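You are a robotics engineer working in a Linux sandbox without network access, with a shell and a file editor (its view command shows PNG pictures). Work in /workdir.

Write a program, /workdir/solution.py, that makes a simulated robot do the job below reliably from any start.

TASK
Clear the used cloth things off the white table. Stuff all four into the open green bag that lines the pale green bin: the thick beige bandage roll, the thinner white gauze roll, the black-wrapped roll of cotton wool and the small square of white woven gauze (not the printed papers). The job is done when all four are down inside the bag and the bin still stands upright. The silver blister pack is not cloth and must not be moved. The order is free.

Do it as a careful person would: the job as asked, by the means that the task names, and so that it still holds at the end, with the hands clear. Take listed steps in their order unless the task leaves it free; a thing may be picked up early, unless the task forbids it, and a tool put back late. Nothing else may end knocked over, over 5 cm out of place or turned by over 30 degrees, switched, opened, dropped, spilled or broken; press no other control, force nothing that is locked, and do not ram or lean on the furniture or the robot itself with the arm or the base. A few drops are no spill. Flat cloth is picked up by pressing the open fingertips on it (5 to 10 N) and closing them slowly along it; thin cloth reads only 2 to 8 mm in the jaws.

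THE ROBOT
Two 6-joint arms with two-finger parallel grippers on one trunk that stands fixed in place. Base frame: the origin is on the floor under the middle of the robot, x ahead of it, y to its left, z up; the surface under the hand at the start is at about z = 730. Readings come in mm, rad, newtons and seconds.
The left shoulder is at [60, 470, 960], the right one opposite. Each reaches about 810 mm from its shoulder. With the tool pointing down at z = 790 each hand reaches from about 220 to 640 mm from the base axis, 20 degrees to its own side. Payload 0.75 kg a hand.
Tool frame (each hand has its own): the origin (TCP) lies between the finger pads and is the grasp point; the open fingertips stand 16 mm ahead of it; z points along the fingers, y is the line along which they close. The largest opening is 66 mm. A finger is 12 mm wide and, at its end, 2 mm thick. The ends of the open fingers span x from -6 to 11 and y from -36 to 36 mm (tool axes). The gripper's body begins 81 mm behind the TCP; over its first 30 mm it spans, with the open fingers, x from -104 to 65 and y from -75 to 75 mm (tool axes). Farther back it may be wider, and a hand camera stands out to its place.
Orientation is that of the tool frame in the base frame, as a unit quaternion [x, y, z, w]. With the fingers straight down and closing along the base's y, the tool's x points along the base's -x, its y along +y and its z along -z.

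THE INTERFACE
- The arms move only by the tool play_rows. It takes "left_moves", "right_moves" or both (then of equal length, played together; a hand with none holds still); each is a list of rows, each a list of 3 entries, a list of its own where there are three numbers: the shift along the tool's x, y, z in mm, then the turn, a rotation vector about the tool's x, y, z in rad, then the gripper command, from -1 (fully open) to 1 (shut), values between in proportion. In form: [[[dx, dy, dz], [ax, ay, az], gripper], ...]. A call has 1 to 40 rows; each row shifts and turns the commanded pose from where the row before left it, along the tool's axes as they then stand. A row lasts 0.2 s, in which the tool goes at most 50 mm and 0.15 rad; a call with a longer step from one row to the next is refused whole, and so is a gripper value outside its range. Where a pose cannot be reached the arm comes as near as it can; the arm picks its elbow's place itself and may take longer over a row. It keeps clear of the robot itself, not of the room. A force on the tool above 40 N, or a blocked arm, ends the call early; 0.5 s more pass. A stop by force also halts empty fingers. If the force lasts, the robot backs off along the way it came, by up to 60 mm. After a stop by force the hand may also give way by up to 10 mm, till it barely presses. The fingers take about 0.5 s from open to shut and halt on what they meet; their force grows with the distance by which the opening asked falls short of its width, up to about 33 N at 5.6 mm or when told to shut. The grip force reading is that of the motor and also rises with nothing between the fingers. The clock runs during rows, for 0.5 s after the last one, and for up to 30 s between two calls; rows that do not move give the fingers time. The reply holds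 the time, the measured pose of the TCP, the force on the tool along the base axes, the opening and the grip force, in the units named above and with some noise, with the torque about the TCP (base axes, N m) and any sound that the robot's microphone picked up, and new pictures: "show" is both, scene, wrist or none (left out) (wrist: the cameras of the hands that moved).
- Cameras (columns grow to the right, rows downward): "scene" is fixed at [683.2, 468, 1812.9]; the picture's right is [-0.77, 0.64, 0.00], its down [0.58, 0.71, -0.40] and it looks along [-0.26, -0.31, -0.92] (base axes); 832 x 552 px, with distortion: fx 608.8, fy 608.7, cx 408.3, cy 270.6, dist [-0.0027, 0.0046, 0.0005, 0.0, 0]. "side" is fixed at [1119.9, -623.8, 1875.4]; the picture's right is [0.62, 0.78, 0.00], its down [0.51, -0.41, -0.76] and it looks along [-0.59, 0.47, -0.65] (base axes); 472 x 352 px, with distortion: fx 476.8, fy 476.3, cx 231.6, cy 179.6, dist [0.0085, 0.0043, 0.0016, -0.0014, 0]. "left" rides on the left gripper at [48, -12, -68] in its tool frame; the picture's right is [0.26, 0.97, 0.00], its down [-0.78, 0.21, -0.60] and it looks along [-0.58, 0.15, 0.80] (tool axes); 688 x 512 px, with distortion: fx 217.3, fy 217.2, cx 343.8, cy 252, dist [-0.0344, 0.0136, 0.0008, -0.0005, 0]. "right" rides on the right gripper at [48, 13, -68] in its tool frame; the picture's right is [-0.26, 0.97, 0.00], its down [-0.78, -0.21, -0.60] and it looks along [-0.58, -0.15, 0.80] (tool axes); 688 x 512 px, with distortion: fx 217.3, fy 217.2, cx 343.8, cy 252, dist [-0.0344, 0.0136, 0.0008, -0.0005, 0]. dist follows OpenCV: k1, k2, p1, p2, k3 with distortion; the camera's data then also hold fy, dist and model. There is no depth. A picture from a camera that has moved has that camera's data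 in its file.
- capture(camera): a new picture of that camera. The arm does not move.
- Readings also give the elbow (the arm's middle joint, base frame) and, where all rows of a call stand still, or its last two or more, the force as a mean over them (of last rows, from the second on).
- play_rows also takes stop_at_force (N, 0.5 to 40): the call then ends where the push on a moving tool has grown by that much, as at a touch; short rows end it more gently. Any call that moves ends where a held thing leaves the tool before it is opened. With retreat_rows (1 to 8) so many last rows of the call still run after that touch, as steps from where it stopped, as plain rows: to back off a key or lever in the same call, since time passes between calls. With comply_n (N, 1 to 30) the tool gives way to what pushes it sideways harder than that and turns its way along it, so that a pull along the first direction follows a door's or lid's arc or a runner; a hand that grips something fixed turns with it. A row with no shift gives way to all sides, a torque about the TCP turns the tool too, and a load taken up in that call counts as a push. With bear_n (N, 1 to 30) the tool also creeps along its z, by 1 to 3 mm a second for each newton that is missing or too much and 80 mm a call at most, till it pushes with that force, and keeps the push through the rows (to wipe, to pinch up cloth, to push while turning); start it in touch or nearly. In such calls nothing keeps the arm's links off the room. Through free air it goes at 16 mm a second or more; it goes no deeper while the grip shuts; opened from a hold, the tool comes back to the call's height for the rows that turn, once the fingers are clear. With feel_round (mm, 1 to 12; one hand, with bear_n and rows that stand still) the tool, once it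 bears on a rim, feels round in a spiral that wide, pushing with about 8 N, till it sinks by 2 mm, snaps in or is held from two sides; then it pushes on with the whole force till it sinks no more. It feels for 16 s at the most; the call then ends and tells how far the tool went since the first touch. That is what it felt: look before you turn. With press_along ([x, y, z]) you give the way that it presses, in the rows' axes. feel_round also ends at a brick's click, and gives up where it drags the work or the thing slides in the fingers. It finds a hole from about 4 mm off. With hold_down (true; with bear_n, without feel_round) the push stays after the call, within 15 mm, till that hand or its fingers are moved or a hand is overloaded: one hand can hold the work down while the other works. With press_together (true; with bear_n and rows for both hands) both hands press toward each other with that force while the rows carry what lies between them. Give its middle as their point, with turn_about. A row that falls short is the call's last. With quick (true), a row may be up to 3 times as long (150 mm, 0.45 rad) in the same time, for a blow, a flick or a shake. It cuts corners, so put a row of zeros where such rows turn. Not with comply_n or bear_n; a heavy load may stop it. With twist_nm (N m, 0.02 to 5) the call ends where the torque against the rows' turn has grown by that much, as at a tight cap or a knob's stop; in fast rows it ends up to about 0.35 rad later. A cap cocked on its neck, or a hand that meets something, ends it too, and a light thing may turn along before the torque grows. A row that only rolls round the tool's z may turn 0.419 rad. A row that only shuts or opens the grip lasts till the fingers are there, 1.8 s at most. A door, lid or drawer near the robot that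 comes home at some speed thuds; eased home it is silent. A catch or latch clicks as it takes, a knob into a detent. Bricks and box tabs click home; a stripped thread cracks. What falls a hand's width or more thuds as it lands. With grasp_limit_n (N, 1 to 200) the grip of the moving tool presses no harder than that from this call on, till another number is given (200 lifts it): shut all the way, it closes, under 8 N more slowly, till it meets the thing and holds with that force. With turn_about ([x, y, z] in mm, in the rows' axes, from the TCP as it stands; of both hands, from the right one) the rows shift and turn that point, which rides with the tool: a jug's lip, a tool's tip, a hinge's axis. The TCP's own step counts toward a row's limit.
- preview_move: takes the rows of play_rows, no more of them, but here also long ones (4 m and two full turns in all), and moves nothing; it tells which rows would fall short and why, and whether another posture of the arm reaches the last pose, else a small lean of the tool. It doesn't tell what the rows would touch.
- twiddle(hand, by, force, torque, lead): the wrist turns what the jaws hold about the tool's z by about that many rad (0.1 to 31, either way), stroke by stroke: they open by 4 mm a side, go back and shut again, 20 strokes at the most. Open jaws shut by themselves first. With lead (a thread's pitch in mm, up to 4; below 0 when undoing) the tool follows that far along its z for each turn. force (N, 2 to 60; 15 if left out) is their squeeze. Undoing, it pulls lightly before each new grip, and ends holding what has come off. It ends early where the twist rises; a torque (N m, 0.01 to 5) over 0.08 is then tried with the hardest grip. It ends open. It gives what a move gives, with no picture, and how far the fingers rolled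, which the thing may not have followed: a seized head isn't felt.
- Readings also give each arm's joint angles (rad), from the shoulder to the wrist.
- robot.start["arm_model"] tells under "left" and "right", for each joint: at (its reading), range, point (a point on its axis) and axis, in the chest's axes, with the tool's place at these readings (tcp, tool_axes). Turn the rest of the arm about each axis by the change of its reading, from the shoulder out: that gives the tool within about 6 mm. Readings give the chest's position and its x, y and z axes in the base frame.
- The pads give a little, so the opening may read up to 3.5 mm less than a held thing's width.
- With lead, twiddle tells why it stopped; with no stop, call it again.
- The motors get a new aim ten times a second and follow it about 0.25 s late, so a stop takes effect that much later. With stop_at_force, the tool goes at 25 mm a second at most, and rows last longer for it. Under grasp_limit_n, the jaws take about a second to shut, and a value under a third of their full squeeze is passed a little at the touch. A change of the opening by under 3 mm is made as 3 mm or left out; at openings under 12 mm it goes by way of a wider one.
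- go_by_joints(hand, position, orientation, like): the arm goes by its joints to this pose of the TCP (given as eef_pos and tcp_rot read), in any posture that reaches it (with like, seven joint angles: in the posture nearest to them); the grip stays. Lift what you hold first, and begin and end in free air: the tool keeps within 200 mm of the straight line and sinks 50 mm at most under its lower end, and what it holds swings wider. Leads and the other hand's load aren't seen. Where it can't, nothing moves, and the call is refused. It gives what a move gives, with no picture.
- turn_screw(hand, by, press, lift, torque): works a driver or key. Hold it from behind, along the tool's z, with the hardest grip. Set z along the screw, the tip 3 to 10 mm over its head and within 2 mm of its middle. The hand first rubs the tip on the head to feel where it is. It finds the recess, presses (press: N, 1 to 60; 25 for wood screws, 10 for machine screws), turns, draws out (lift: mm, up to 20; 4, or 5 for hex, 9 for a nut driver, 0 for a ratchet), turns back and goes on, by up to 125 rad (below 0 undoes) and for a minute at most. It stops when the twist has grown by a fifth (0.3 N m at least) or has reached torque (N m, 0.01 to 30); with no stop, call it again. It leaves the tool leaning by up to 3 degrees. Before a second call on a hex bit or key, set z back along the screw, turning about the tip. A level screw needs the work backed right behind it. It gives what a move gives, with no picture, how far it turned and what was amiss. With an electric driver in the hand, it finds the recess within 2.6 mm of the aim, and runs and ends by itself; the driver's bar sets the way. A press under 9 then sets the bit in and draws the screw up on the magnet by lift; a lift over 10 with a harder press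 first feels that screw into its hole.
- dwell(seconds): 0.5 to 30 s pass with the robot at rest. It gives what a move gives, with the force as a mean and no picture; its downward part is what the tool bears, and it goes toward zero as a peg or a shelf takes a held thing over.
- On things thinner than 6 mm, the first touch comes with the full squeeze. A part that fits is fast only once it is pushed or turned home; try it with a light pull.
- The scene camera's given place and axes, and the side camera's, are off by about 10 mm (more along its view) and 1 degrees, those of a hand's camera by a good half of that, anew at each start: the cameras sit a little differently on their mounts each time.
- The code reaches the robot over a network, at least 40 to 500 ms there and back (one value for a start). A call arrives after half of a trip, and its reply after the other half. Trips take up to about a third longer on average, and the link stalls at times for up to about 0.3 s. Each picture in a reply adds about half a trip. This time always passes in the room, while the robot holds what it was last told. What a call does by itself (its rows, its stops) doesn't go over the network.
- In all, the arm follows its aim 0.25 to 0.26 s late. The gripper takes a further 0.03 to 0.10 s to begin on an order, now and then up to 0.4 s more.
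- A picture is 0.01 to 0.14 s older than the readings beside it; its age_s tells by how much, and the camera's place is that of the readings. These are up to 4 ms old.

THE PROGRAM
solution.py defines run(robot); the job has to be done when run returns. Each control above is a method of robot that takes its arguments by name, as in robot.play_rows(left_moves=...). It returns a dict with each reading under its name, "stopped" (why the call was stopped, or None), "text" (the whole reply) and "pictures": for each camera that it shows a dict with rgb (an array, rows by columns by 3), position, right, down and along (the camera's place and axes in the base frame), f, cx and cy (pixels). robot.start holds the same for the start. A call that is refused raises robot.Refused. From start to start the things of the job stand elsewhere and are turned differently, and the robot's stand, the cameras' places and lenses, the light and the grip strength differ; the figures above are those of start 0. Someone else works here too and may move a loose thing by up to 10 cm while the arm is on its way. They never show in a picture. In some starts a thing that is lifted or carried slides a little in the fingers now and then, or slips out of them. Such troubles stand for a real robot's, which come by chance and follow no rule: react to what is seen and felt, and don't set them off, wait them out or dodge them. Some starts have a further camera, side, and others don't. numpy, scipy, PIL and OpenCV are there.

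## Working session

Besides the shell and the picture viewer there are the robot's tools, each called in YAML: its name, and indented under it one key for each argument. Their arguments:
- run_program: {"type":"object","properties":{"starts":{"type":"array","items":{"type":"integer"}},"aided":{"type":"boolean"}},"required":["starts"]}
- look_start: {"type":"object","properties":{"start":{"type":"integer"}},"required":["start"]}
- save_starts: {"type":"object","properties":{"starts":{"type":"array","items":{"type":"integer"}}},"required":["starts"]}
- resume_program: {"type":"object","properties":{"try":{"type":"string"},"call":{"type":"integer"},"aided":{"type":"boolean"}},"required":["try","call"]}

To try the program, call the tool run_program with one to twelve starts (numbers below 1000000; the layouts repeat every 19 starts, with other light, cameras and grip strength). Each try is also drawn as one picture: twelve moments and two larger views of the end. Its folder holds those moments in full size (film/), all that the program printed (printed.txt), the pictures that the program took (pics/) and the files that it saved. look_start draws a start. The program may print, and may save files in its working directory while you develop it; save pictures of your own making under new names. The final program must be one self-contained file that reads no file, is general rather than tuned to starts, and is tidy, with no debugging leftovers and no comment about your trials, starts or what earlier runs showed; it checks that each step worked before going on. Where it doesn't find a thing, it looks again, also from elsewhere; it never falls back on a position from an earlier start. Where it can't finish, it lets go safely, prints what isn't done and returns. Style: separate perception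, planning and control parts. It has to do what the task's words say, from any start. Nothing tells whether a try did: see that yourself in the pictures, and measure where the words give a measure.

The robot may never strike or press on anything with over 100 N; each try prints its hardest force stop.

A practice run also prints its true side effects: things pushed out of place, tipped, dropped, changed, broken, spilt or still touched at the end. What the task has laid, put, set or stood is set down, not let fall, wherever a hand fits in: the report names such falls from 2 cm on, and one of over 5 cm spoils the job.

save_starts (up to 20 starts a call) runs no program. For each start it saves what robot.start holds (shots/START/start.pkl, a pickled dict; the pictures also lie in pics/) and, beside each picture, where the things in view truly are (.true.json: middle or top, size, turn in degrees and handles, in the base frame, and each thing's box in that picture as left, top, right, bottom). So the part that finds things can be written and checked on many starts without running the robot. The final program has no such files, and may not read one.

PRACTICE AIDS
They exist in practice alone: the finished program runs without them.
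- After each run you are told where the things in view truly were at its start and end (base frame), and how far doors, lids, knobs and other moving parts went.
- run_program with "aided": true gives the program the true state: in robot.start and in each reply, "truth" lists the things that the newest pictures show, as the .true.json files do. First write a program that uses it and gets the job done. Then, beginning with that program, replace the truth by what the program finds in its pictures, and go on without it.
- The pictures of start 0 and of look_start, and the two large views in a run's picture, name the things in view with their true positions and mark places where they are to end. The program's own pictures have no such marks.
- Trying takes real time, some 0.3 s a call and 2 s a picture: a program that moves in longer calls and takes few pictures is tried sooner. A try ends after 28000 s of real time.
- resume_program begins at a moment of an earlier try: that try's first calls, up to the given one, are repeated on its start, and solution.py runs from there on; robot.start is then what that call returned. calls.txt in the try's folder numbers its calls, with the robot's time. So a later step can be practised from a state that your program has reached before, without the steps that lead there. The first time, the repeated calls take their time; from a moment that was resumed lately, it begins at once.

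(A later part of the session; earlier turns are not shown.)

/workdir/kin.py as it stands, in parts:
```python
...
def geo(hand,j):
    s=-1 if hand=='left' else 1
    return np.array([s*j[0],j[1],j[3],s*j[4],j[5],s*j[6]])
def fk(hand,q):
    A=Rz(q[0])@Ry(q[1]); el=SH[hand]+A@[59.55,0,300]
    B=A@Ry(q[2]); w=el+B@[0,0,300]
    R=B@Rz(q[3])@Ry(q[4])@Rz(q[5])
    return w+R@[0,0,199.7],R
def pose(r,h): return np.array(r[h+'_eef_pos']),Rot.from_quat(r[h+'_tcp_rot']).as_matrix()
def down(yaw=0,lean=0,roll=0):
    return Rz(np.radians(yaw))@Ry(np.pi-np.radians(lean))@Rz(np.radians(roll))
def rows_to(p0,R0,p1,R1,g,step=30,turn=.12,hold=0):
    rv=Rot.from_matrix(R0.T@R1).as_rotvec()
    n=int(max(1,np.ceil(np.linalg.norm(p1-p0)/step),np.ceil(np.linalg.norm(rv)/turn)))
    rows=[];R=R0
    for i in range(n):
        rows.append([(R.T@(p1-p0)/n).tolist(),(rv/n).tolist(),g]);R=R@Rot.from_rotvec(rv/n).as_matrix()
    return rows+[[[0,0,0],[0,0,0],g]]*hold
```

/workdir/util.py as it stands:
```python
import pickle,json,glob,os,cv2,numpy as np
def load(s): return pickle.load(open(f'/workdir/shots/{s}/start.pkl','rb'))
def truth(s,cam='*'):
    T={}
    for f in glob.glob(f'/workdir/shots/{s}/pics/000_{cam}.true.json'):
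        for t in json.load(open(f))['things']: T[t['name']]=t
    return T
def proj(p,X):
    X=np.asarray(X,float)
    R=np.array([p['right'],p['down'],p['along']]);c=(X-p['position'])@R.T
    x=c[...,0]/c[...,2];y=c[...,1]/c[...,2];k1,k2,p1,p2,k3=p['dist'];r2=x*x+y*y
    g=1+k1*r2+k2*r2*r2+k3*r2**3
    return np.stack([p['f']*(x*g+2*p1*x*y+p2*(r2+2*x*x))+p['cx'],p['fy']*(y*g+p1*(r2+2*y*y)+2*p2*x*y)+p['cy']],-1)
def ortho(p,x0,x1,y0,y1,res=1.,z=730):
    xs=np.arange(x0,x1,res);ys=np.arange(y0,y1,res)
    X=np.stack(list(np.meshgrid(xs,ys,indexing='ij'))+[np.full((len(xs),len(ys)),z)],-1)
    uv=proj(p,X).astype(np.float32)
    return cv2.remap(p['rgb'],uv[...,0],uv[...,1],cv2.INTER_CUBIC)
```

```bash
cd /workdir; python3 - <<'E'
import pickle
from util import *
L=pickle.load(open('runs/002_start2/log.pkl','rb'))
d=load(2);print(d['left_eef_pos'],d['left_tcp_rot'],d['left_joint angles'])
for h,r in L: print(h,r['clock'],r['left_eef_pos'],r['left_tcp_rot'],r['left_joint angles'],r['left_ft_force'])
print(L[-1][1]['truth'].keys() if isinstance(L[-1][1]['truth'],dict) else L[-1][1]['truth'][:3])
print(L[0][1]['truth'][:3])
E
cat runs/002_start2/pics/000_left.json; cat runs/002_start2/calls.txt | tail -20
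```

```text
[304.2, 287.8, 1179.4] [0.0, 1.0, 0.003, -0.004] [0.642, -0.099, 0.0, 1.279, 0.0, 1.974, 0.639]
right 5.9 [304.5, 287.6, 1179.4] [0.0, 1.0, 0.003, -0.003] [0.642, -0.099, 0.0, 1.279, 0.0, 1.972, 0.639] [5.8, -3.5, 8.6]
right 7.9 [304.5, 287.6, 1179.4] [0.0, 1.0, 0.003, -0.003] [0.642, -0.099, 0.0, 1.279, 0.0, 1.972, 0.639] [4.5, -3.7, 7.8]
right 9.7 [304.5, 287.6, 1179.4] [0.0, 1.0, 0.003, -0.003] [0.642, -0.099, 0.0, 1.279, 0.0, 1.972, 0.639] [5.9, -2.7, 8.6]
right 15.5 [304.5, 287.6, 1179.4] [0.0, 1.0, 0.003, -0.003] [0.642, -0.099, 0.0, 1.279, 0.0, 1.972, 0.639] [4.6, -2.0, 8.3]
right 20.1 [304.5, 287.6, 1179.4] [0.0, 1.0, 0.003, -0.003] [0.642, -0.099, 0.0, 1.279, 0.0, 1.972, 0.639] [4.7, -3.9, 8.4]
right 23.1 [304.5, 287.6, 1179.4] [0.0, 1.0, 0.003, -0.003] [0.642, -0.099, 0.0, 1.279, 0.0, 1.972, 0.639] [5.8, -3.2, 7.8]
right 24.9 [304.5, 287.6, 1179.4] [0.0, 1.0, 0.003, -0.003] [0.642, -0.099, 0.0, 1.279, 0.0, 1.972, 0.639] [4.6, -3.5, 7.7]
right 27.2 [304.5, 287.6, 1179.4] [0.0, 1.0, 0.003, -0.003] [0.642, -0.099, 0.0, 1.279, 0.0, 1.972, 0.639] [5.7, -3.9, 8.0]
right 28.8 [304.5, 287.6, 1179.4] [0.0, 1.0, 0.003, -0.003] [0.642, -0.099, 0.0, 1.279, 0.0, 1.972, 0.639] [4.8, -3.5, 8.7]
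right 32.0 [304.5, 287.6, 1179.4] [0.0, 1.0, 0.003, -0.003] [0.642, -0.099, 0.0, 1.279, 0.0, 1.972, 0.639] [5.1, -3.7, 8.5]
right 35.0 [304.5, 287.6, 1179.4] [0.0, 1.0, 0.003, -0.003] [0.642, -0.099, 0.0, 1.279, 0.0, 1.972, 0.639] [4.7, -3.2, 8.6]
left 37.5 [411.6, 118.8, 1106.2] [0.35, 0.937, 0.002, 0.0] [0.785, 0.756, 0.0, 0.218, -0.005, 2.169, 0.068] [-0.7, 2.6, 2.9]
left 39.6 [397.8, 16.3, 996.7] [0.351, 0.929, -0.038, 0.114] [0.953, 0.607, 0.0, 0.901, -0.066, 1.401, 0.234] [11.3, -15.0, 7.1]
left 41.5 [400.1, -13.5, 905.7] [0.42, 0.882, -0.09, 0.196] [0.972, 0.607, 0.0, 1.253, -0.054, 0.85, 0.11] [2.2, -4.9, 5.4]
left 44.1 [408.6, 115.8, 1105.2] [0.353, 0.936, 0.001, 0.001] [0.794, 0.714, 0.0, 0.304, -0.005, 2.122, 0.072] [-11.8, 11.2, -7.2]
left 47.0 [399.5, 358.3, 1098.8] [0.14, 0.99, 0.001, -0.01] [0.318, 0.016, 0.0, 1.422, 0.002, 1.724, 0.035] [15.0, -6.0, 8.4]
[{'name': 'blister pack', 'centre': [447.0, -91.0, 732.0], 'size': [64.0, 59.0, 4.0], 'yaw': -178.0, 'tilt': 0, 'foot_top_z': [730.0, 734.0]}, {'name': 'crepe bandage', 'centre': [509.0, 80.0, 750.0], 'corners': [[541.0, 111.0, 751.0], [467.0, 88.0, 752.0], [479.0, 49.0, 754.0], [553.0, 73.0, 751.0]], 'top_z': 773.0}, {'name': 'waste bin', 'centre': [424.0, 342.0, 861.0], 'size': [230.0, 230.0, 262.0], 'yaw': 150.0, 'tilt': 0, 'foot_top_z': [730.0, 992.0]}]
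[{'name': 'blister pack', 'centre': [447.0, -91.0, 732.0], 'size': [64.0, 59.0, 4.0], 'yaw': -178.0, 'tilt': 0, 'foot_top_z': [730.0, 734.0]}, {'name': 'crepe bandage', 'centre': [509.0, 80.0, 750.0], 'corners': [[541.0, 111.0, 751.0], [467.0, 88.0, 752.0], [479.0, 49.0, 754.0], [553.0, 73.0, 751.0]], 'top_z': 773.0}, {'name': 'waste bin', 'centre': [424.0, 342.0, 861.0], 'size': [230.0, 230.0, 262.0], 'yaw': 150.0, 'tilt': 0, 'foot_top_z': [730.0, 992.0]}]
{"position": [257.4, 274.7, 1247.7], "right": [-0.2554, 0.9668, 0.0098], "down": [0.7809, 0.2003, 0.5917], "along": [0.5702, 0.1587, -0.8061], "f": 217.3, "cx": 343.8, "cy": 252.0, "fy": 217.2, "dist": [-0.0344, 0.0136, 0.0008, -0.0005, 0], "model": "radial", "age_s": 0.033}4 5.9 s play_rows
5 7.9 s play_rows
6 9.7 s play_rows
7 10.8 s play_rows
8 11.8 s play_rows
9 12.7 s play_rows
10 15.5 s play_rows
11 20.1 s play_rows
12 23.1 s play_rows
13 24.9 s play_rows
14 27.2 s play_rows
15 28.8 s play_rows
16 32.0 s play_rows
17 35.0 s play_rows
18 37.5 s play_rows
19 39.6 s play_rows
20 41.5 s play_rows
21 44.1 s play_rows
22 47.0 s play_rows
23 47.1 s capture
```

```bash
cd /workdir; cat > grid.py <<'E'
import sys,cv2,numpy as np
out=sys.argv[1];nc=int(sys.argv[2]);sc=float(sys.argv[3]);fs=sys.argv[4:]
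ims=[]
for f in fs:
    im=cv2.imread(f)
    im=np.clip(im*(190/max(40,np.percentile(im,92))),0,255).astype(np.uint8)
    im=cv2.resize(im,(int(688*sc),int(688*sc*im.shape[0]/im.shape[1])),interpolation=cv2.INTER_AREA)
    c=np.zeros((int(512*sc)+2,int(688*sc)+2,3),np.uint8);c[:im.shape[0],:im.shape[1]]=im[:c.shape[0]]
    cv2.putText(c,f.split('/')[-1][:-4],(5,18),0,.6,(0,255,255),1);ims.append(c)
while len(ims)%nc: ims.append(ims[0]*0)
cv2.imwrite(out,np.vstack([np.hstack(ims[i:i+nc]) for i in range(0,len(ims),nc)]))
E
cd runs/002_start2/pics; python3 ../../../grid.py ../../../v/a.png 2 1 006_right.png 007_right.png 016_right.png 018_right.png 025_scene.png 027_left.png
```

```text
(no output)
```

View /workdir/v/a.png

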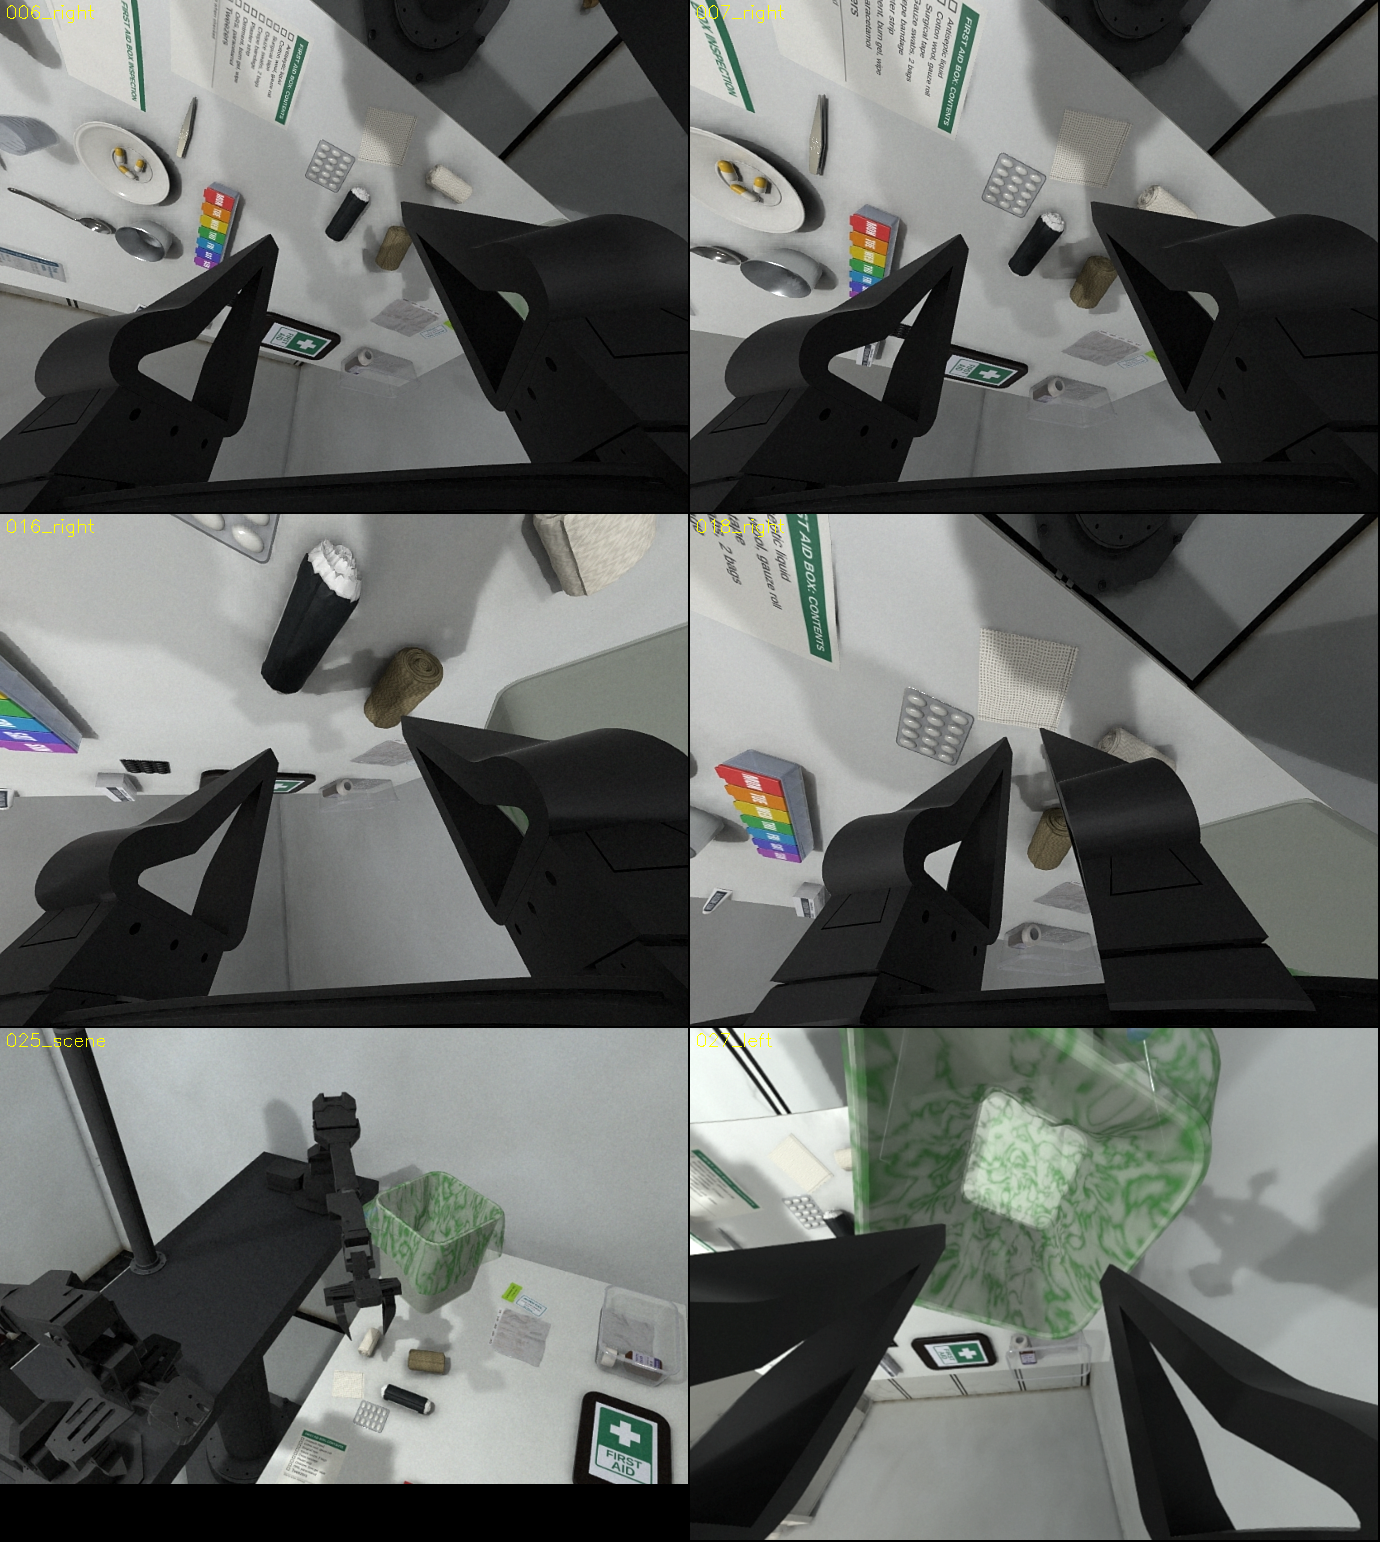

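```bash
cd /workdir; cat > reg.py <<'E'
import cv2,numpy as np,pickle
from scipy.spatial.transform import Rotation as Rot
from scipy.optimize import least_squares
from util import *
class Cam:
    def __init__(s,p):
        s.p0=np.array(p['position'],float);s.R0=Rot.from_matrix(np.array([p['right'],p['down'],p['along']]).T).as_matrix()
        s.K=np.array([[p['f'],0,p['cx']],[0,p['fy'],p['cy']],[0,0,1]]);s.d=np.array(p['dist'],float);s.rgb=p['rgb'];s.set(np.zeros(6))
    def set(s,x): s.x=x;s.p=s.p0+x[:3];s.R=Rot.from_rotvec(x[3:]).as_matrix()@s.R0
    def proj(s,X):
        c=(np.asarray(X,float)-s.p)@s.R;z=np.maximum(c[...,2],1e-3)
        x=np.clip(c[...,0]/z,-3,3);y=np.clip(c[...,1]/z,-3,3);k1,k2,p1,p2,k3=s.d;r2=x*x+y*y;g=1+k1*r2+k2*r2*r2
        return np.stack([s.K[0,0]*(x*g+2*p1*x*y+p2*(r2+2*x*x))+s.K[0,2],s.K[1,1]*(y*g+p1*(r2+2*y*y)+2*p2*x*y)+s.K[1,2]],-1)
    def ray(s,uv):
        n=cv2.undistortPointsIter(np.float64(uv).reshape(-1,1,2),s.K,s.d,None,None,(3,30,1e-6)).reshape(-1,2)
        return np.c_[n,np.ones(len(n))]
    def hit(s,ray,z=730):
        d=ray@s.R.T;return s.p+d*((z-s.p[2])/d[:,2:3])
    def ortho(s,x0,x1,y0,y1,res=1.,z=730):
        X=np.stack(list(np.meshgrid(np.arange(x0,x1,res),np.arange(y0,y1,res),indexing='ij')),-1);X=np.dstack([X,np.full(X.shape[:2],z)])
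        uv=s.proj(X).astype(np.float32)
        ok=(uv[...,0]>3)&(uv[...,0]<s.rgb.shape[1]-4)&(uv[...,1]>3)&(uv[...,1]<s.rgb.shape[0]-4)
        return cv2.remap(s.rgb,uv[...,0],uv[...,1],cv2.INTER_CUBIC),ok
sift=cv2.SIFT_create(contrastThreshold=0.015)
def feats(c):
    res=1.;im,ok=c.ortho(200,1000,-650,550,res)
    g=cv2.cvtColor(im,cv2.COLOR_RGB2GRAY).astype(np.float32);g=np.uint8(np.clip(g*190/np.percentile(g[ok],85),0,255))
    k,d=sift.detectAndCompute(g,cv2.erode(np.uint8(ok),np.ones((9,9))))
    P=np.array([[200+q.pt[1]*res,-650+q.pt[0]*res,730] for q in k]);c.P=P;c.rays=c.ray(c.proj(P));c.desc=d
def match(a,b):
    m=cv2.BFMatcher().knnMatch(a.desc,b.desc,k=2)
    m=np.array([(x.queryIdx,x.trainIdx) for x,y in m if x.distance<.85*y.distance and np.linalg.norm(a.P[x.queryIdx]-b.P[x.trainIdx])<120])
    if len(m)<8: return np.zeros((0,2),int)
    H,inl=cv2.findHomography(a.P[m[:,0],:2],b.P[m[:,1],:2],cv2.RANSAC,2.)
    return m[inl.ravel()>0] if H is not None and inl.sum()>=10 else np.zeros((0,2),int)
E
cat > t1.py <<'E'
from reg import *
from kin import pose
import sys,time
L=pickle.load(open(sys.argv[1],'rb'));s=int(sys.argv[2]);d=load(s)
cams=[Cam(d['pictures'][c]) for c in ['scene','side']];info=[('scene',None),('side',None)]
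for h in ['left','right']: cams.append(Cam(d['pictures'][h]));info.append((h,d))
for h,r in L: cams.append(Cam(r['pictures'][h]));info.append((h,r))
t=time.time()
for c in cams: feats(c)
print(time.time()-t,[len(c.P) for c in cams])
M={(i,j):match(cams[i],cams[j]) for i in range(len(cams)) for j in range(i)}
for i in range(len(cams)): print(i,info[i][0],[len(M[i,j]) for j in range(i)])
M={k:m[:: max(1,len(m)//60)] for k,m in M.items() if len(m)}
def res(x):
    x=x.reshape(-1,6)
    for c,v in zip(cams,x): c.set(v)
    o=[(x/np.array([10,10,10,.1,.1,.1])*.3).ravel(),x[:2,3:].ravel()/.02*.3]
    for (i,j),m in M.items(): o.append((cams[i].hit(cams[i].rays[m[:,0]])-cams[j].hit(cams[j].rays[m[:,1]]))[:,:2].ravel())
    return np.concatenate(o)
sol=least_squares(res,np.zeros(6*len(cams)),loss='soft_l1',x_scale=np.tile([1,1,1,.003,.003,.003],len(cams)),max_nfev=40)
sol=least_squares(res,sol.x,loss='cauchy',x_scale=np.tile([1,1,1,.003,.003,.003],len(cams)),max_nfev=30);res(sol.x)
np.set_printoptions(suppress=True,precision=1,linewidth=200)
for c,(h,r) in zip(cams,info):
    if r is None: print(h,c.x[:3],np.degrees(c.x[3:]));continue
    p,R=pose(r,h);dR=Rot.from_rotvec(c.x[3:]).as_matrix()
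    e=c.p+dR@(p-c.p0)-p
    print(h,p,'cam',c.x[:3],'tcp',e,'tool',R.T@e,'rot',np.degrees(c.x[3:]),'tool',np.degrees(R.T@c.x[3:]),np.array(r[h+'_joint angles'])[[4,5,6]])
T=truth(s);ims=[]
for i in [0,5,6,9]:
    im=cams[i].ortho(250,650,-480,120)[0][:,:,::-1].copy();im=np.clip(im*(170/np.percentile(im,80)),0,255).astype(np.uint8)
    q=np.array(T['gauze swab']['corners']);cv2.polylines(im,[np.int32(np.c_[q[:,1]+480,q[:,0]-250])],True,(0,0,255),1)
    q=q.mean(0)-[320,-90,731]+np.array([[458.0, -392.0, 730.0], [348.0, -398.0, 730.0], [352.0, -478.0, 730.0], [462.0, -472.0, 730.0]]);cv2.polylines(im,[np.int32(np.c_[q[:,1]+480,q[:,0]-250])],True,(0,0,255),1)
    ims.append(im)
cv2.imwrite('v/a.png',np.vstack([np.hstack(ims[:2]),np.hstack(ims[2:])]))
E
time python3 t1.py runs/002_start2/log.pkl 2
```

```text
6.141026973724365 [2609, 1684, 1801, 2265, 2775, 2398, 2071, 1833, 1048, 1157, 796, 1640, 1269, 2783, 2282, 1364, 1072, 950, 1405, 1876]
0 scene []
1 side [0]
2 left [52, 26]
3 right [69, 16, 32]
4 right [48, 0, 32, 66]
5 right [49, 0, 33, 40, 134]
6 right [35, 0, 13, 21, 72, 129]
7 right [24, 15, 19, 40, 69, 85, 78]
8 right [22, 0, 0, 10, 19, 25, 23, 20]
9 right [0, 0, 0, 0, 11, 35, 56, 40, 10]
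10 right [0, 0, 0, 0, 10, 0, 11, 0, 0, 13]
11 right [11, 0, 0, 0, 14, 27, 52, 37, 13, 47, 20]
12 right [0, 0, 0, 0, 10, 31, 30, 47, 11, 37, 17, 201]
13 right [52, 10, 30, 66, 377, 138, 85, 67, 25, 20, 13, 21, 13]
14 right [55, 12, 38, 395, 50, 27, 12, 40, 15, 0, 0, 0, 10, 50]
15 left [25, 34, 57, 19, 19, 25, 15, 19, 0, 11, 0, 11, 11, 21, 14]
16 left [75, 37, 85, 65, 44, 50, 25, 47, 13, 0, 0, 21, 19, 45, 64, 84]
17 left [62, 15, 81, 68, 45, 56, 34, 41, 15, 10, 0, 24, 20, 49, 60, 42, 147]
18 left [27, 33, 63, 20, 20, 18, 13, 13, 0, 0, 0, 0, 0, 17, 15, 411, 82, 45]
19 left [23, 31, 159, 12, 18, 11, 10, 0, 0, 0, 0, 0, 0, 15, 12, 49, 33, 38, 40]
scene [-274.9  544.7 -961.8] [ 0. -0.  0.]
side [ 489.2 -617.1 -961.5] [-0.  0.  0.]
left [ 304.2  287.8 1179.4] cam [  87.8 -372.4 -517.7] tcp [  87.8 -372.4 -517.7] tool [ -92.  -375.5  514.7] rot [ 0. -0. -0.] tool [-0. -0.  0.] [0.  2.  0.6]
right [ 300.  -469.3 1157.9] cam [  92.3  359.5 -494.8] tcp [  92.3  359.5 -494.8] tool [-95.6 358.7 494.8] rot [-0. -0.  0.] tool [ 0. -0. -0.] [0.  1.9 0. ]
right [ 348.6 -202.7 1097.3] cam [  39.   129.2 -434.5] tcp [  39.   129.2 -434.5] tool [-122.3   66.7  433.1] rot [-0.  0.  0.] tool [ 0.  0. -0.] [-0.   1.7 -0. ]
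right [ 399.8 -103.5  995.8] cam [ -12.8   30.  -333. ] tcp [ -12.8   30.  -333. ] tool [-16.9  32.6 332.6] rot [-0.  0.  0.] tool [-0.  0. -0.] [-0.   1.6  0. ]
right [ 401.5 -101.9  901.1] cam [ -13.6   29.2 -237.7] tcp [ -13.6   29.2 -237.7] tool [-10.7  31.9 237.5] rot [-0.  0.  0.] tool [-0.  0. -0.] [-0.   1.3  0. ]
right [ 400.7 -102.3  897.2] cam [ -12.6  -20.4 -233.5] tcp [ -12.6  -20.4 -233.5] tool [  7.7 -19.8 233.8] rot [0. 0. 0.] tool [ 0.  0. -0.] [-0.   1.3  1.1]
right [ 401.7 -102.   896.7] cam [ -56.6   52.6 -234.1] tcp [ -56.6   52.6 -234.1] tool [-68.3  41.2 233.2] rot [0. 0. 0.] tool [-0. -0. -0.] [-0.   1.3 -1. ]
right [ 400.6 -103.3  883.6] cam [   5.6   48.6 -189.9] tcp [   5.6   48.6 -189.9] tool [ 55.9  32.2 185.2] rot [0. 0. 0.] tool [-0. -0. -0.] [-0.1  0.5  0.1]
right [478.7 -42.3 843.8] cam [ -70.5   -9.5 -142.3] tcp [ -70.5   -9.5 -142.3] tool [126.4  44.5  85.7] rot [-0. -0.  0.] tool [ 0. -0. -0.] [-0.   0.4  0. ]
right [373.  -44.  826.5] cam [  14.8  -29.5 -163.4] tcp [  14.8  -29.5 -163.4] tool [  9.3 -29.7 163.8] rot [ 0.  0. -0.] tool [-0. -0.  0.] [-0.   1.2  0.2]
right [372.5 -43.7 826.5] cam [  15.4  -29.6 -163.4] tcp [  15.4  -29.6 -163.4] tool [  9.  -30.2 163.8] rot [ 0.  0. -0.] tool [-0. -0.  0.] [-0.   1.2  0.2]
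right [ 351.  -197.4 1084.6] cam [  35.1  122.6 -423.4] tcp [  35.1  122.6 -423.4] tool [-128.8   65.3  417.9] rot [-0.  0.  0.] tool [ 0.  0. -0.] [-0.   1.7 -0. ]
right [ 302.6 -468.8 1153.2] cam [  89.3  359.  -490.8] tcp [  89.3  359.  -490.8] tool [-98.4 358.4 489.5] rot [-0. -0.  0.] tool [ 0. -0. -0.] [0.  1.9 0. ]
left [ 411.6  118.8 1106.2] cam [ -22.4 -237.4 -444.3] tcp [ -22.4 -237.4 -444.3] tool [-139.4 -195.6  443.4] rot [ 0. -0. -0.] tool [-0. -0.  0.] [-0.   2.2  0.1]
left [397.8  16.3 996.7] cam [   2.9 -144.8 -321.6] tcp [   2.9 -144.8 -321.6] tool [ -18.6 -109.8  334.6] rot [ 0. -0. -0.] tool [-0. -0.  0.] [-0.1  1.4  0.2]
left [400.1 -13.5 905.7] cam [   0.4 -131.2 -217.6] tcp [   0.4 -131.2 -217.6] tool [ -1.2 -83.8 239.9] rot [ 0. -0. -0.] tool [-0. -0.  0.] [-0.1  0.8  0.1]
left [ 408.6  115.8 1105.2] cam [ -19.5 -234.8 -443.5] tcp [ -19.5 -234.8 -443.5] tool [-139.9 -190.3  443.2] rot [ 0. -0. -0.] tool [-0. -0.  0.] [-0.   2.1  0.1]
left [ 399.5  358.3 1098.8] cam [  -7.1 -456.4 -437.8] tcp [  -7.1 -456.4 -437.8] tool [-128.5 -440.1  435.7] rot [ 0. -0. -0.] tool [-0. -0.  0.] [0.  1.7 0. ]/workdir/t1.py:30: RuntimeWarning: divide by zero encountered in scalar divide
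  im=cams[i].ortho(250,650,-480,120)[0][:,:,::-1].copy();im=np.clip(im*(170/np.percentile(im,80)),0,255).astype(np.uint8)
/workdir/t1.py:30: RuntimeWarning: invalid value encountered in multiply
  im=cams[i].ortho(250,650,-480,120)[0][:,:,::-1].copy();im=np.clip(im*(170/np.percentile(im,80)),0,255).astype(np.uint8)
/workdir/t1.py:30: RuntimeWarning: invalid value encountered in cast
  im=cams[i].ortho(250,650,-480,120)[0][:,:,::-1].copy();im=np.clip(im*(170/np.percentile(im,80)),0,255).astype(np.uint8)

real	0m46.330s
user	1m5.152s
sys	0m1.067s
```

View /workdir/v/a.png

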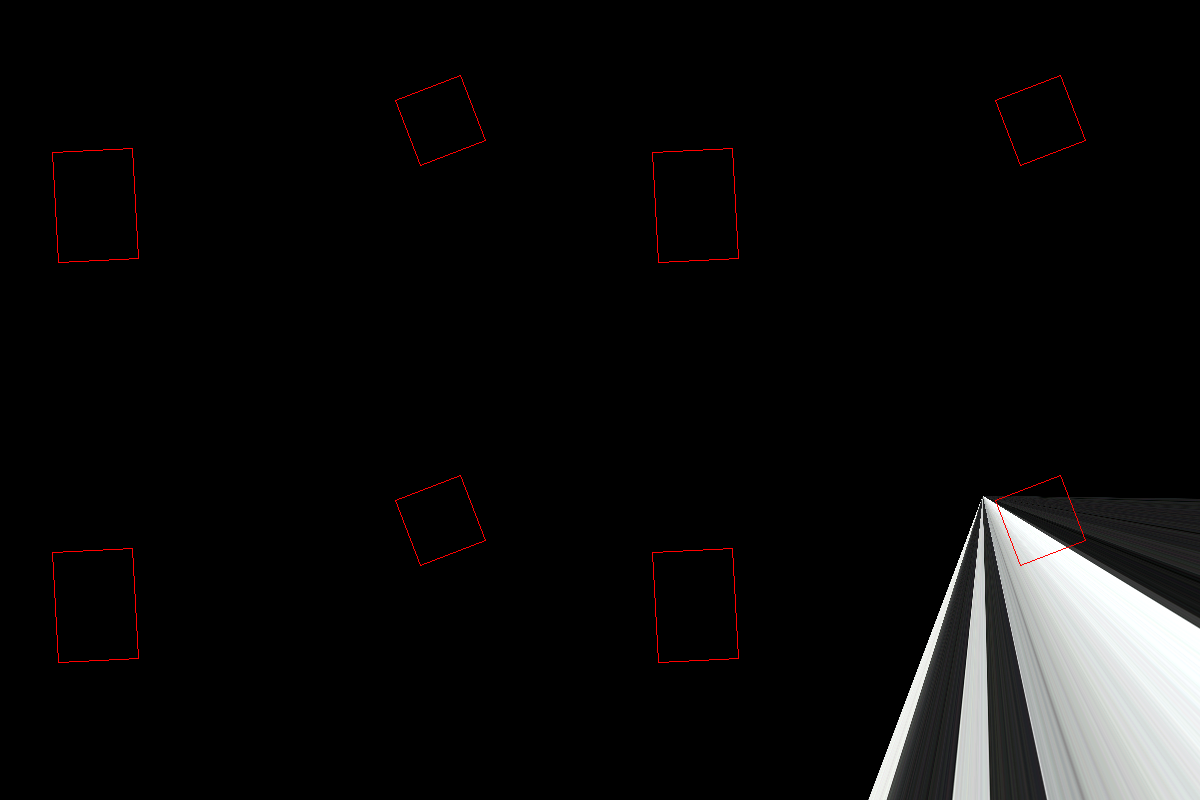

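```bash
cd /workdir; cat >> reg.py <<'E'
def pair_res(a,b,ra,rb,xa,xb):
    Ra=Rot.from_rotvec(xa[3:]).as_matrix()@a.R0;Rb=Rot.from_rotvec(xb[3:]).as_matrix()@b.R0
    pa=a.p0+xa[:3];pb=b.p0+xb[:3]
    da=ra@Ra.T;db=rb@Rb.T
    ta=(730-pa[2])/da[:,2:];tb=(730-pb[2])/db[:,2:]
    sa=ta*np.linalg.norm(da,axis=1,keepdims=True)/a.K[0,0];sb=tb*np.linalg.norm(db,axis=1,keepdims=True)/b.K[0,0]
    return (pa+da*ta-pb-db*tb)[:,:2]/np.hypot(sa,sb)
def ba(cams,M,sig,it=25):
    n=len(cams);x=np.zeros((n,6));W=1/np.array(sig)**2
    for k in range(it):
        H=np.diag(W.ravel());g=(W*x).ravel();c=max(.6,30*.7**k)
        for (i,j),m in M.items():
            a,b=cams[i],cams[j];ra,rb=a.rays[m[:,0]],b.rays[m[:,1]];z=np.r_[x[i],x[j]]
            f=lambda z:pair_res(a,b,ra,rb,z[:6],z[6:])
            r=f(z);w=np.repeat(1/(1+(r**2).sum(1)/c**2),2)
            J=np.stack([(f(z+e*1e-5)-r).ravel()/1e-5 for e in np.eye(12)],1)
            ix=np.r_[6*i:6*i+6,6*j:6*j+6];H[np.ix_(ix,ix)]+=J.T@(J*w[:,None]);g[ix]+=J.T@(w*r.ravel())
        x-=np.linalg.solve(H,g).reshape(n,6)
    for c,v in zip(cams,x): c.set(v)
    return np.sqrt(np.diag(np.linalg.inv(H))).reshape(n,6)
E
python3 - <<'E'
s=open('t1.py').read()
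a=s.index('def res(x)');b=s.index('np.set_print')
s=s[:a]+"sd=ba(cams,M,[[10,10,15,.015,.015,.015]]*2+[[10,10,10,.07,.07,.07]]*(len(cams)-2))\n"+s[b:]
s=s.replace("for i in range(len(cams)): print(i,info[i][0],[len(M[i,j]) for j in range(i)])\n","").replace("for c,(h,r) in zip(cams,info):","for c,(h,r),v in zip(cams,info,sd):").replace("[[4,5,6]])","[[4,5,6]],'sd',v[:3])")
open('t1.py','w').write(s)
E
time OMP_NUM_THREADS=1 python3 t1.py runs/002_start2/log.pkl 2
```

```text
6.053326845169067 [2609, 1684, 1801, 2265, 2775, 2398, 2071, 1833, 1048, 1157, 796, 1640, 1269, 2783, 2282, 1364, 1072, 950, 1405, 1876]
scene [ 20.    2.7 -11.9] [0.2 0.3 0.3]
side [ 18.2 -11.8  -0.3] [0.2 0.8 0.5]
left [ 304.2  287.8 1179.4] cam [ 2.6  2.7 -4. ] tcp [ 4.4 -0.1 -3.2] tool [-4.5 -0.1  3.2] rot [ 0.5 -0.9 -4.1] tool [-0.6 -0.9  4.1] [0.  2.  0.6] sd [3.3 3.3 3. ]
right [ 300.  -469.3 1157.9] cam [1.1 0.4 2. ] tcp [3.4 1.5 3.5] tool [-3.3  1.5 -3.5] rot [ 0.2 -1.8  1. ] tool [-0.2 -1.8 -1. ] [0.  1.9 0. ] sd [3.5 3.1 3.1]
right [ 348.6 -202.7 1097.3] cam [-3.1 -1.1 10.4] tcp [-2.4  1.6 11.9] tool [  0.7   2.8 -11.9] rot [ 1.7 -1.   1. ] tool [-0.5 -1.9 -1. ] [-0.   1.7 -0. ] sd [2.5 2.5 2.3]
right [ 399.8 -103.5  995.8] cam [-7.1  2.4 12.1] tcp [-6.6  5.2 13.5] tool [  1.2   8.3 -13.5] rot [ 1.7 -0.8  1.1] tool [-0.6 -1.8 -1.1] [-0.   1.6  0. ] sd [2.3 2.3 1.7]
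right [ 401.5 -101.9  901.1] cam [-8.9  1.6 11.2] tcp [-8.7  4.9 12.7] tool [  2.7   9.6 -12.7] rot [ 2.  -0.8  1.4] tool [-0.9 -1.9 -1.4] [-0.   1.3  0. ] sd [2.3 2.3 1.3]
right [ 400.7 -102.3  897.2] cam [-5.7  9.9 14. ] tcp [-4.3 14.2 13.5] tool [  7.8  12.5 -13.7] rot [ 2.5 -0.7  1.8] tool [-2.6  0.  -1.8] [-0.   1.3  1.1] sd [2.4 2.4 1.3]
right [ 401.7 -102.   896.7] cam [-3.4 -4.5 10.2] tcp [-3.3 -2.8 11.5] tool [  2.    3.9 -11.4] rot [ 1.5 -1.1  1.4] tool [ 1.5 -1.1 -1.4] [-0.   1.3 -1. ] sd [2.6 3.1 1.4]
right [ 400.6 -103.3  883.6] cam [-15.   -7.8   6.7] tcp [-16.4  -3.6   9.7] tool [  7.9   8.9 -15.3] rot [ 3.  -0.6  2.2] tool [-2.5 -2.6 -1.1] [-0.1  0.5  0.1] sd [2.5 2.6 1.4]
right [478.7 -42.3 843.8] cam [-14.9  -0.4   1.4] tcp [-16.    3.1   4.9] tool [ 4.7 13.5 -9.3] rot [ 2.9 -1.   1.9] tool [-2.2 -2.7 -0.8] [-0.   0.4  0. ] sd [2.5 2.5 1.2]
right [373.  -44.  826.5] cam [-9.4 -2.7  3.9] tcp [-9.3  2.6  6.1] tool [ 4.8  8.3 -6.2] rot [ 3.4 -0.8  1.8] tool [-1.8 -3.  -1.8] [-0.   1.2  0.2] sd [2.3 2.3 1. ]
right [372.5 -43.7 826.5] cam [-9.2 -2.2  3.8] tcp [-9.1  3.1  6. ] tool [ 4.3  8.5 -6.1] rot [ 3.4 -0.9  1.8] tool [-1.8 -3.  -1.8] [-0.   1.2  0.2] sd [2.3 2.3 1. ]
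right [ 351.  -197.4 1084.6] cam [-3.5 -0.6 10.7] tcp [-2.7  2.1 12.1] tool [  0.9   3.3 -12.1] rot [ 1.7 -1.   1. ] tool [-0.4 -1.9 -1. ] [-0.   1.7 -0. ] sd [2.5 2.5 2.2]
right [ 302.6 -468.8 1153.2] cam [0.8 0.7 2.8] tcp [3.2 1.6 4.3] tool [-3.1  1.6 -4.4] rot [ 0.1 -1.9  1. ] tool [-0.1 -1.9 -1. ] [0.  1.9 0. ] sd [3.6 3.1 3. ]
left [ 411.6  118.8 1106.2] cam [ 8.2  3.7 -9.4] tcp [ 7.3  0.4 -8.9] tool [-5.2  5.   8.9] rot [-0.3 -0.5 -3.9] tool [-0.1 -0.6  3.9] [-0.   2.2  0.1] sd [2.7 2.8 2.2]
left [397.8  16.3 996.7] cam [10.9 -1.1 -7.7] tcp [ 9.2 -4.8 -7.2] tool [-8.1  2.4  9.4] rot [ 1.1 -1.2 -4.9] tool [-0.4 -0.2  5.1] [-0.1  1.4  0.2] sd [2.5 2.4 1.6]
left [400.1 -13.5 905.7] cam [ 7.6 -2.  -8.9] tcp [ 5.  -6.  -7.7] tool [-3.8  0.  10.3] rot [ 1.1 -2.3 -5.1] tool [-0.1 -0.6  5.7] [-0.1  0.8  0.1] sd [2.4 2.4 1.2]
left [ 408.6  115.8 1105.2] cam [  7.7   3.7 -10. ] tcp [ 6.8  0.4 -9.5] tool [-4.8  4.7  9.5] rot [-0.3 -0.6 -4. ] tool [-0.2 -0.6  4. ] [-0.   2.1  0.1] sd [2.7 2.7 2.2]
left [ 399.5  358.3 1098.8] cam [ 3.1  6.1 -4.7] tcp [ 3.4  3.4 -4.5] tool [-2.4  4.2  4.4] rot [ 0.9 -0.3 -4.6] tool [-1.1 -0.1  4.6] [0.  1.7 0. ] sd [3.6 3.7 3.3]
real	0m18.825s
user	0m27.115s
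sys	0m0.895s
```

View /workdir/v/a.png

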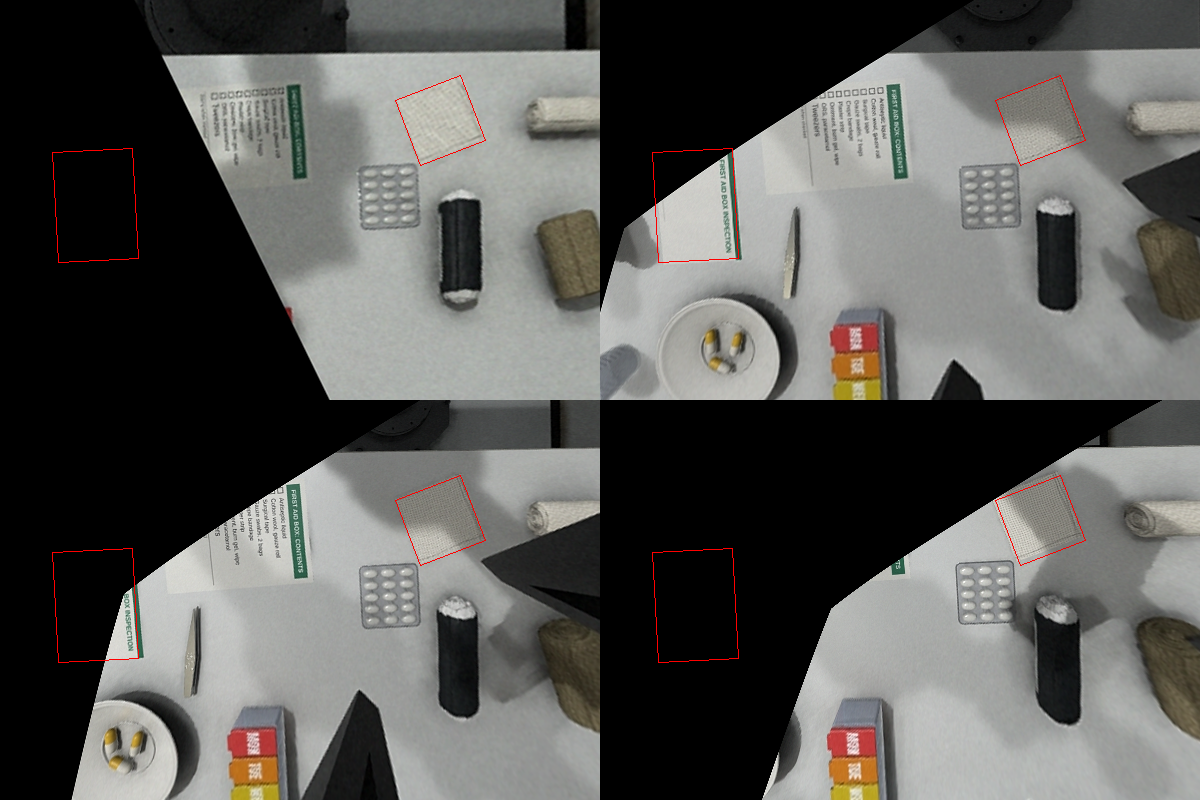

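```bash
cd /workdir; cat >> t1.py <<'E'
from kin import *
for hand in ['left','right']:
    A=[];b=[]
    for c,(h,r) in zip(cams,info):
        if h!=hand: continue
        q=geo(h,r[h+'_joint angles']);p,R=fk(h,q);J=[]
        off=R.T@(c.p0-pose(r,h)[0])
        for e in np.eye(6):
            p2,R2=fk(h,q+e*1e-5);J.append(np.r_[(p2+R2@off-p-R@off),Rot.from_matrix(R2@R.T).as_rotvec()]/1e-5)
        J=np.array(J).T
        Mn=np.zeros((6,6));Mn[:3,:3]=R;Mn[3:,3:]=R
        G=J[:,[1,2,4]]*(-J[2,[1,2,4]]/500)
        A.append(np.hstack([J,Mn,np.eye(6)[:,:3],G]));b.append(c.x)
    A=np.vstack(A);b=np.concatenate(b);w=np.tile([1,1,1,200,200,200],len(b)//6)
    for name,sig in [('j+m',[.06]*6+[5]*3+[.01]*3+[1e-3]*3+[1e-6]*3),('j+m+t',[.06]*6+[5]*3+[.01]*3+[20]*3+[1e-6]*3),('j+m+g',[.06]*6+[5]*3+[.01]*3+[1e-3]*3+[.03]*3),('all',[.06]*6+[5]*3+[.01]*3+[20]*3+[.03]*3)]:
        sig=np.array(sig);th=np.linalg.lstsq(np.vstack([A*w[:,None],np.diag(1/sig)]),np.r_[b*w,sig*0],rcond=None)[0]
        e=(b-A@th).reshape(-1,6)
        print(hand,name,'dq',np.degrees(th[:6]),'mount',th[6:9],np.degrees(th[9:12]),'t',th[12:15],'g',np.degrees(th[15:]),'rms',e[:,:3].std(0),np.degrees(e[:,3:].std(0)))
E
OMP_NUM_THREADS=1 python3 t1.py runs/002_start2/log.pkl 2 | tail -8
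python3 - <<'E'
from util import *
rows=[]
for h in ['left','right']:
  r=[]
  for s in [0,2,3,8,10,11,14,16]:
    im=load(s)['pictures'][h]['rgb'][170:300,230:460,::-1].astype(float)
    r.append(cv2.resize(np.uint8(255*np.clip(im/140,0,1)**.6),None,fx=1.7,fy=1.7,interpolation=cv2.INTER_CUBIC))
  rows+= [np.hstack(r[:4]),np.hstack(r[4:])]
cv2.imwrite('v/a.png',np.vstack(rows))
E
```

```text
left j+m dq [-0.   1.  -1.4  1.1  0.   4.6] mount [0.1 1.2 5.7] [0.5 0.  0.1] t [-0. -0.  0.] g [ 0. -0. -0.] rms [2.5 1.1 0.9] [0.4 0.1 0.2]
left j+m+t dq [ 0.6  1.5 -1.5  1.2 -0.1  5.3] mount [-1.6  4.8  3.6] [ 0.6 -0.3  0.1] t [-8.  -5.5  0.9] g [ 0.  0. -0.] rms [1.6 1.2 0.6] [0.4 0.1 0.2]
left j+m+g dq [ 0.2 -0.1 -0.6  1.1 -0.2  4.7] mount [-0.8 -0.4  5.7] [0.4 0.  0.1] t [-0. -0.  0.] g [ 1.  -0.8 -1.2] rms [1.9 1.2 0.7] [0.5 0.2 0.2]
left all dq [ 0.7  1.5 -1.6  1.2 -0.1  5.3] mount [-1.8  4.7  3.3] [ 0.6 -0.2  0.1] t [-8.2 -5.4  0.5] g [ 0.   0.3 -0.8] rms [1.6 1.2 0.6] [0.4 0.1 0.2]
right j+m dq [ 0.6 -0.5  1.9 -0.3 -4.1 -0.6] mount [  7.3   2.  -15.6] [-1.   0.5 -0. ] t [ 0. -0.  0.] g [-0. -0. -0.] rms [1.7 2.4 3.8] [0.7 0.3 0.2]
right j+m+t dq [ 1.7 -0.8  1.  -0.2 -2.8  0.4] mount [  7.6   3.7 -16.5] [-0.9  0.4 -0. ] t [ 8.  -7.9 -7.6] g [ 0. -0. -0.] rms [1.5 1.8 3.6] [0.6 0.3 0.3]
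right j+m+g dq [ 0.6  0.2  2.7 -0.3 -3.9 -0.6] mount [  8.    1.9 -15.9] [-1.   0.3 -0. ] t [ 0. -0.  0.] g [-0.5 -2.  -0.7] rms [1.6 2.2 3.8] [0.6 0.4 0.2]
right all dq [ 1.9 -1.6  2.7 -0.1 -2.9  0.6] mount [  7.2   3.6 -18.8] [-0.8  0.4  0. ] t [ 10.1  -8.5 -10.2] g [ 0.6 -2.8 -0.9] rms [1.3 1.7 3.4] [0.6 0.3 0.3]
```

View /workdir/v/a.png

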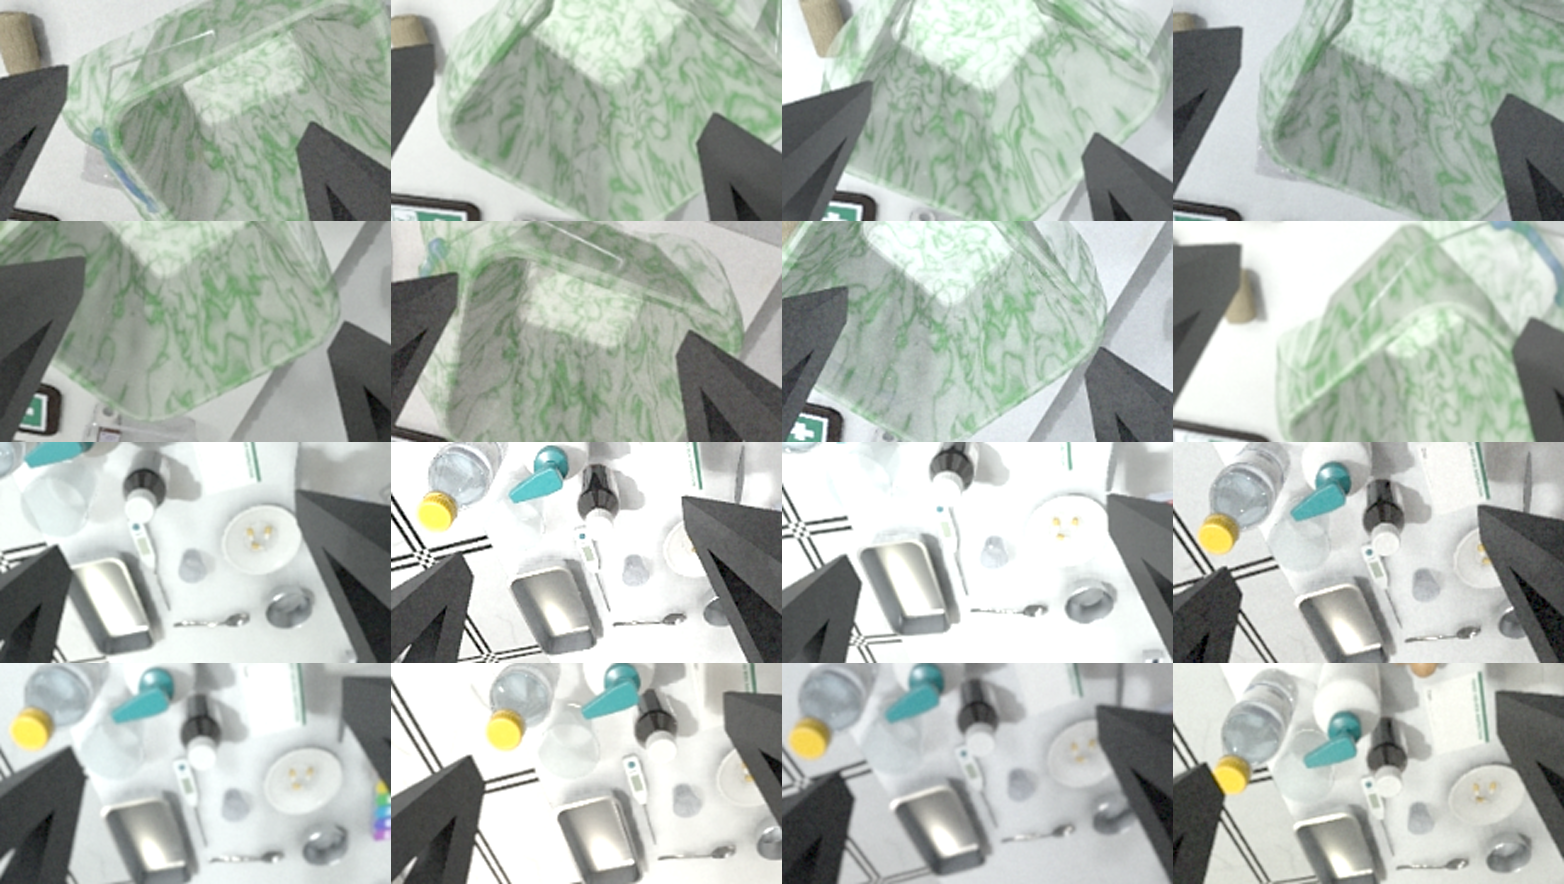

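```bash
cd /workdir; cat kin.py > solution.py; cat >> solution.py <<'E'
def run(robot):
    log=[]
    r=robot.start
    cmd={h:pose(r,h) for h in ('left','right')}
    def go(h,p,R,g=-1,show='wrist',**k):
        p=np.array(p,float)
        r=robot.play_rows(**{h+'_moves':rows_to(*cmd[h],p,R,g,hold=2)},show=show,**k)
        cmd[h]=(p,R);log.append((h,r));print(h,r[h+'_eef_pos'],p,r['stopped']);return r
    x=robot.preview_move(right_moves=[[[0,0,10],[0,0,0],-1]]);print(x)
    x=robot.preview_move(right_moves=[[[-600,0,10],[0,0,0],-1]]);print(x)
    go('right',[350,-200,1100],down(45))
    go('right',[420,-100,950],down(45))
    go('right',[480,-50,900],down(45,20),show='both')
    go('right',[480,-50,900],down(45,20,90),show='both')
    go('right',[480,-50,900],down(45,20,0),show='none')
    go('right',[480,-50,900],down(45,20,-90),show='both')
    go('right',[480,-50,900],down(45,20,0),show='none')
    go('right',[420,-20,900],down(50,50,0),show='both')
    go('right',[350,-200,1100],down(45))
    go('left',[414,229,1100],down(-30),show='both')
    go('left',[350,229,1100],down(-30),show='both')
    pickle.dump(log,open('log.pkl','wb'))
E
```

```text
(no output)
```

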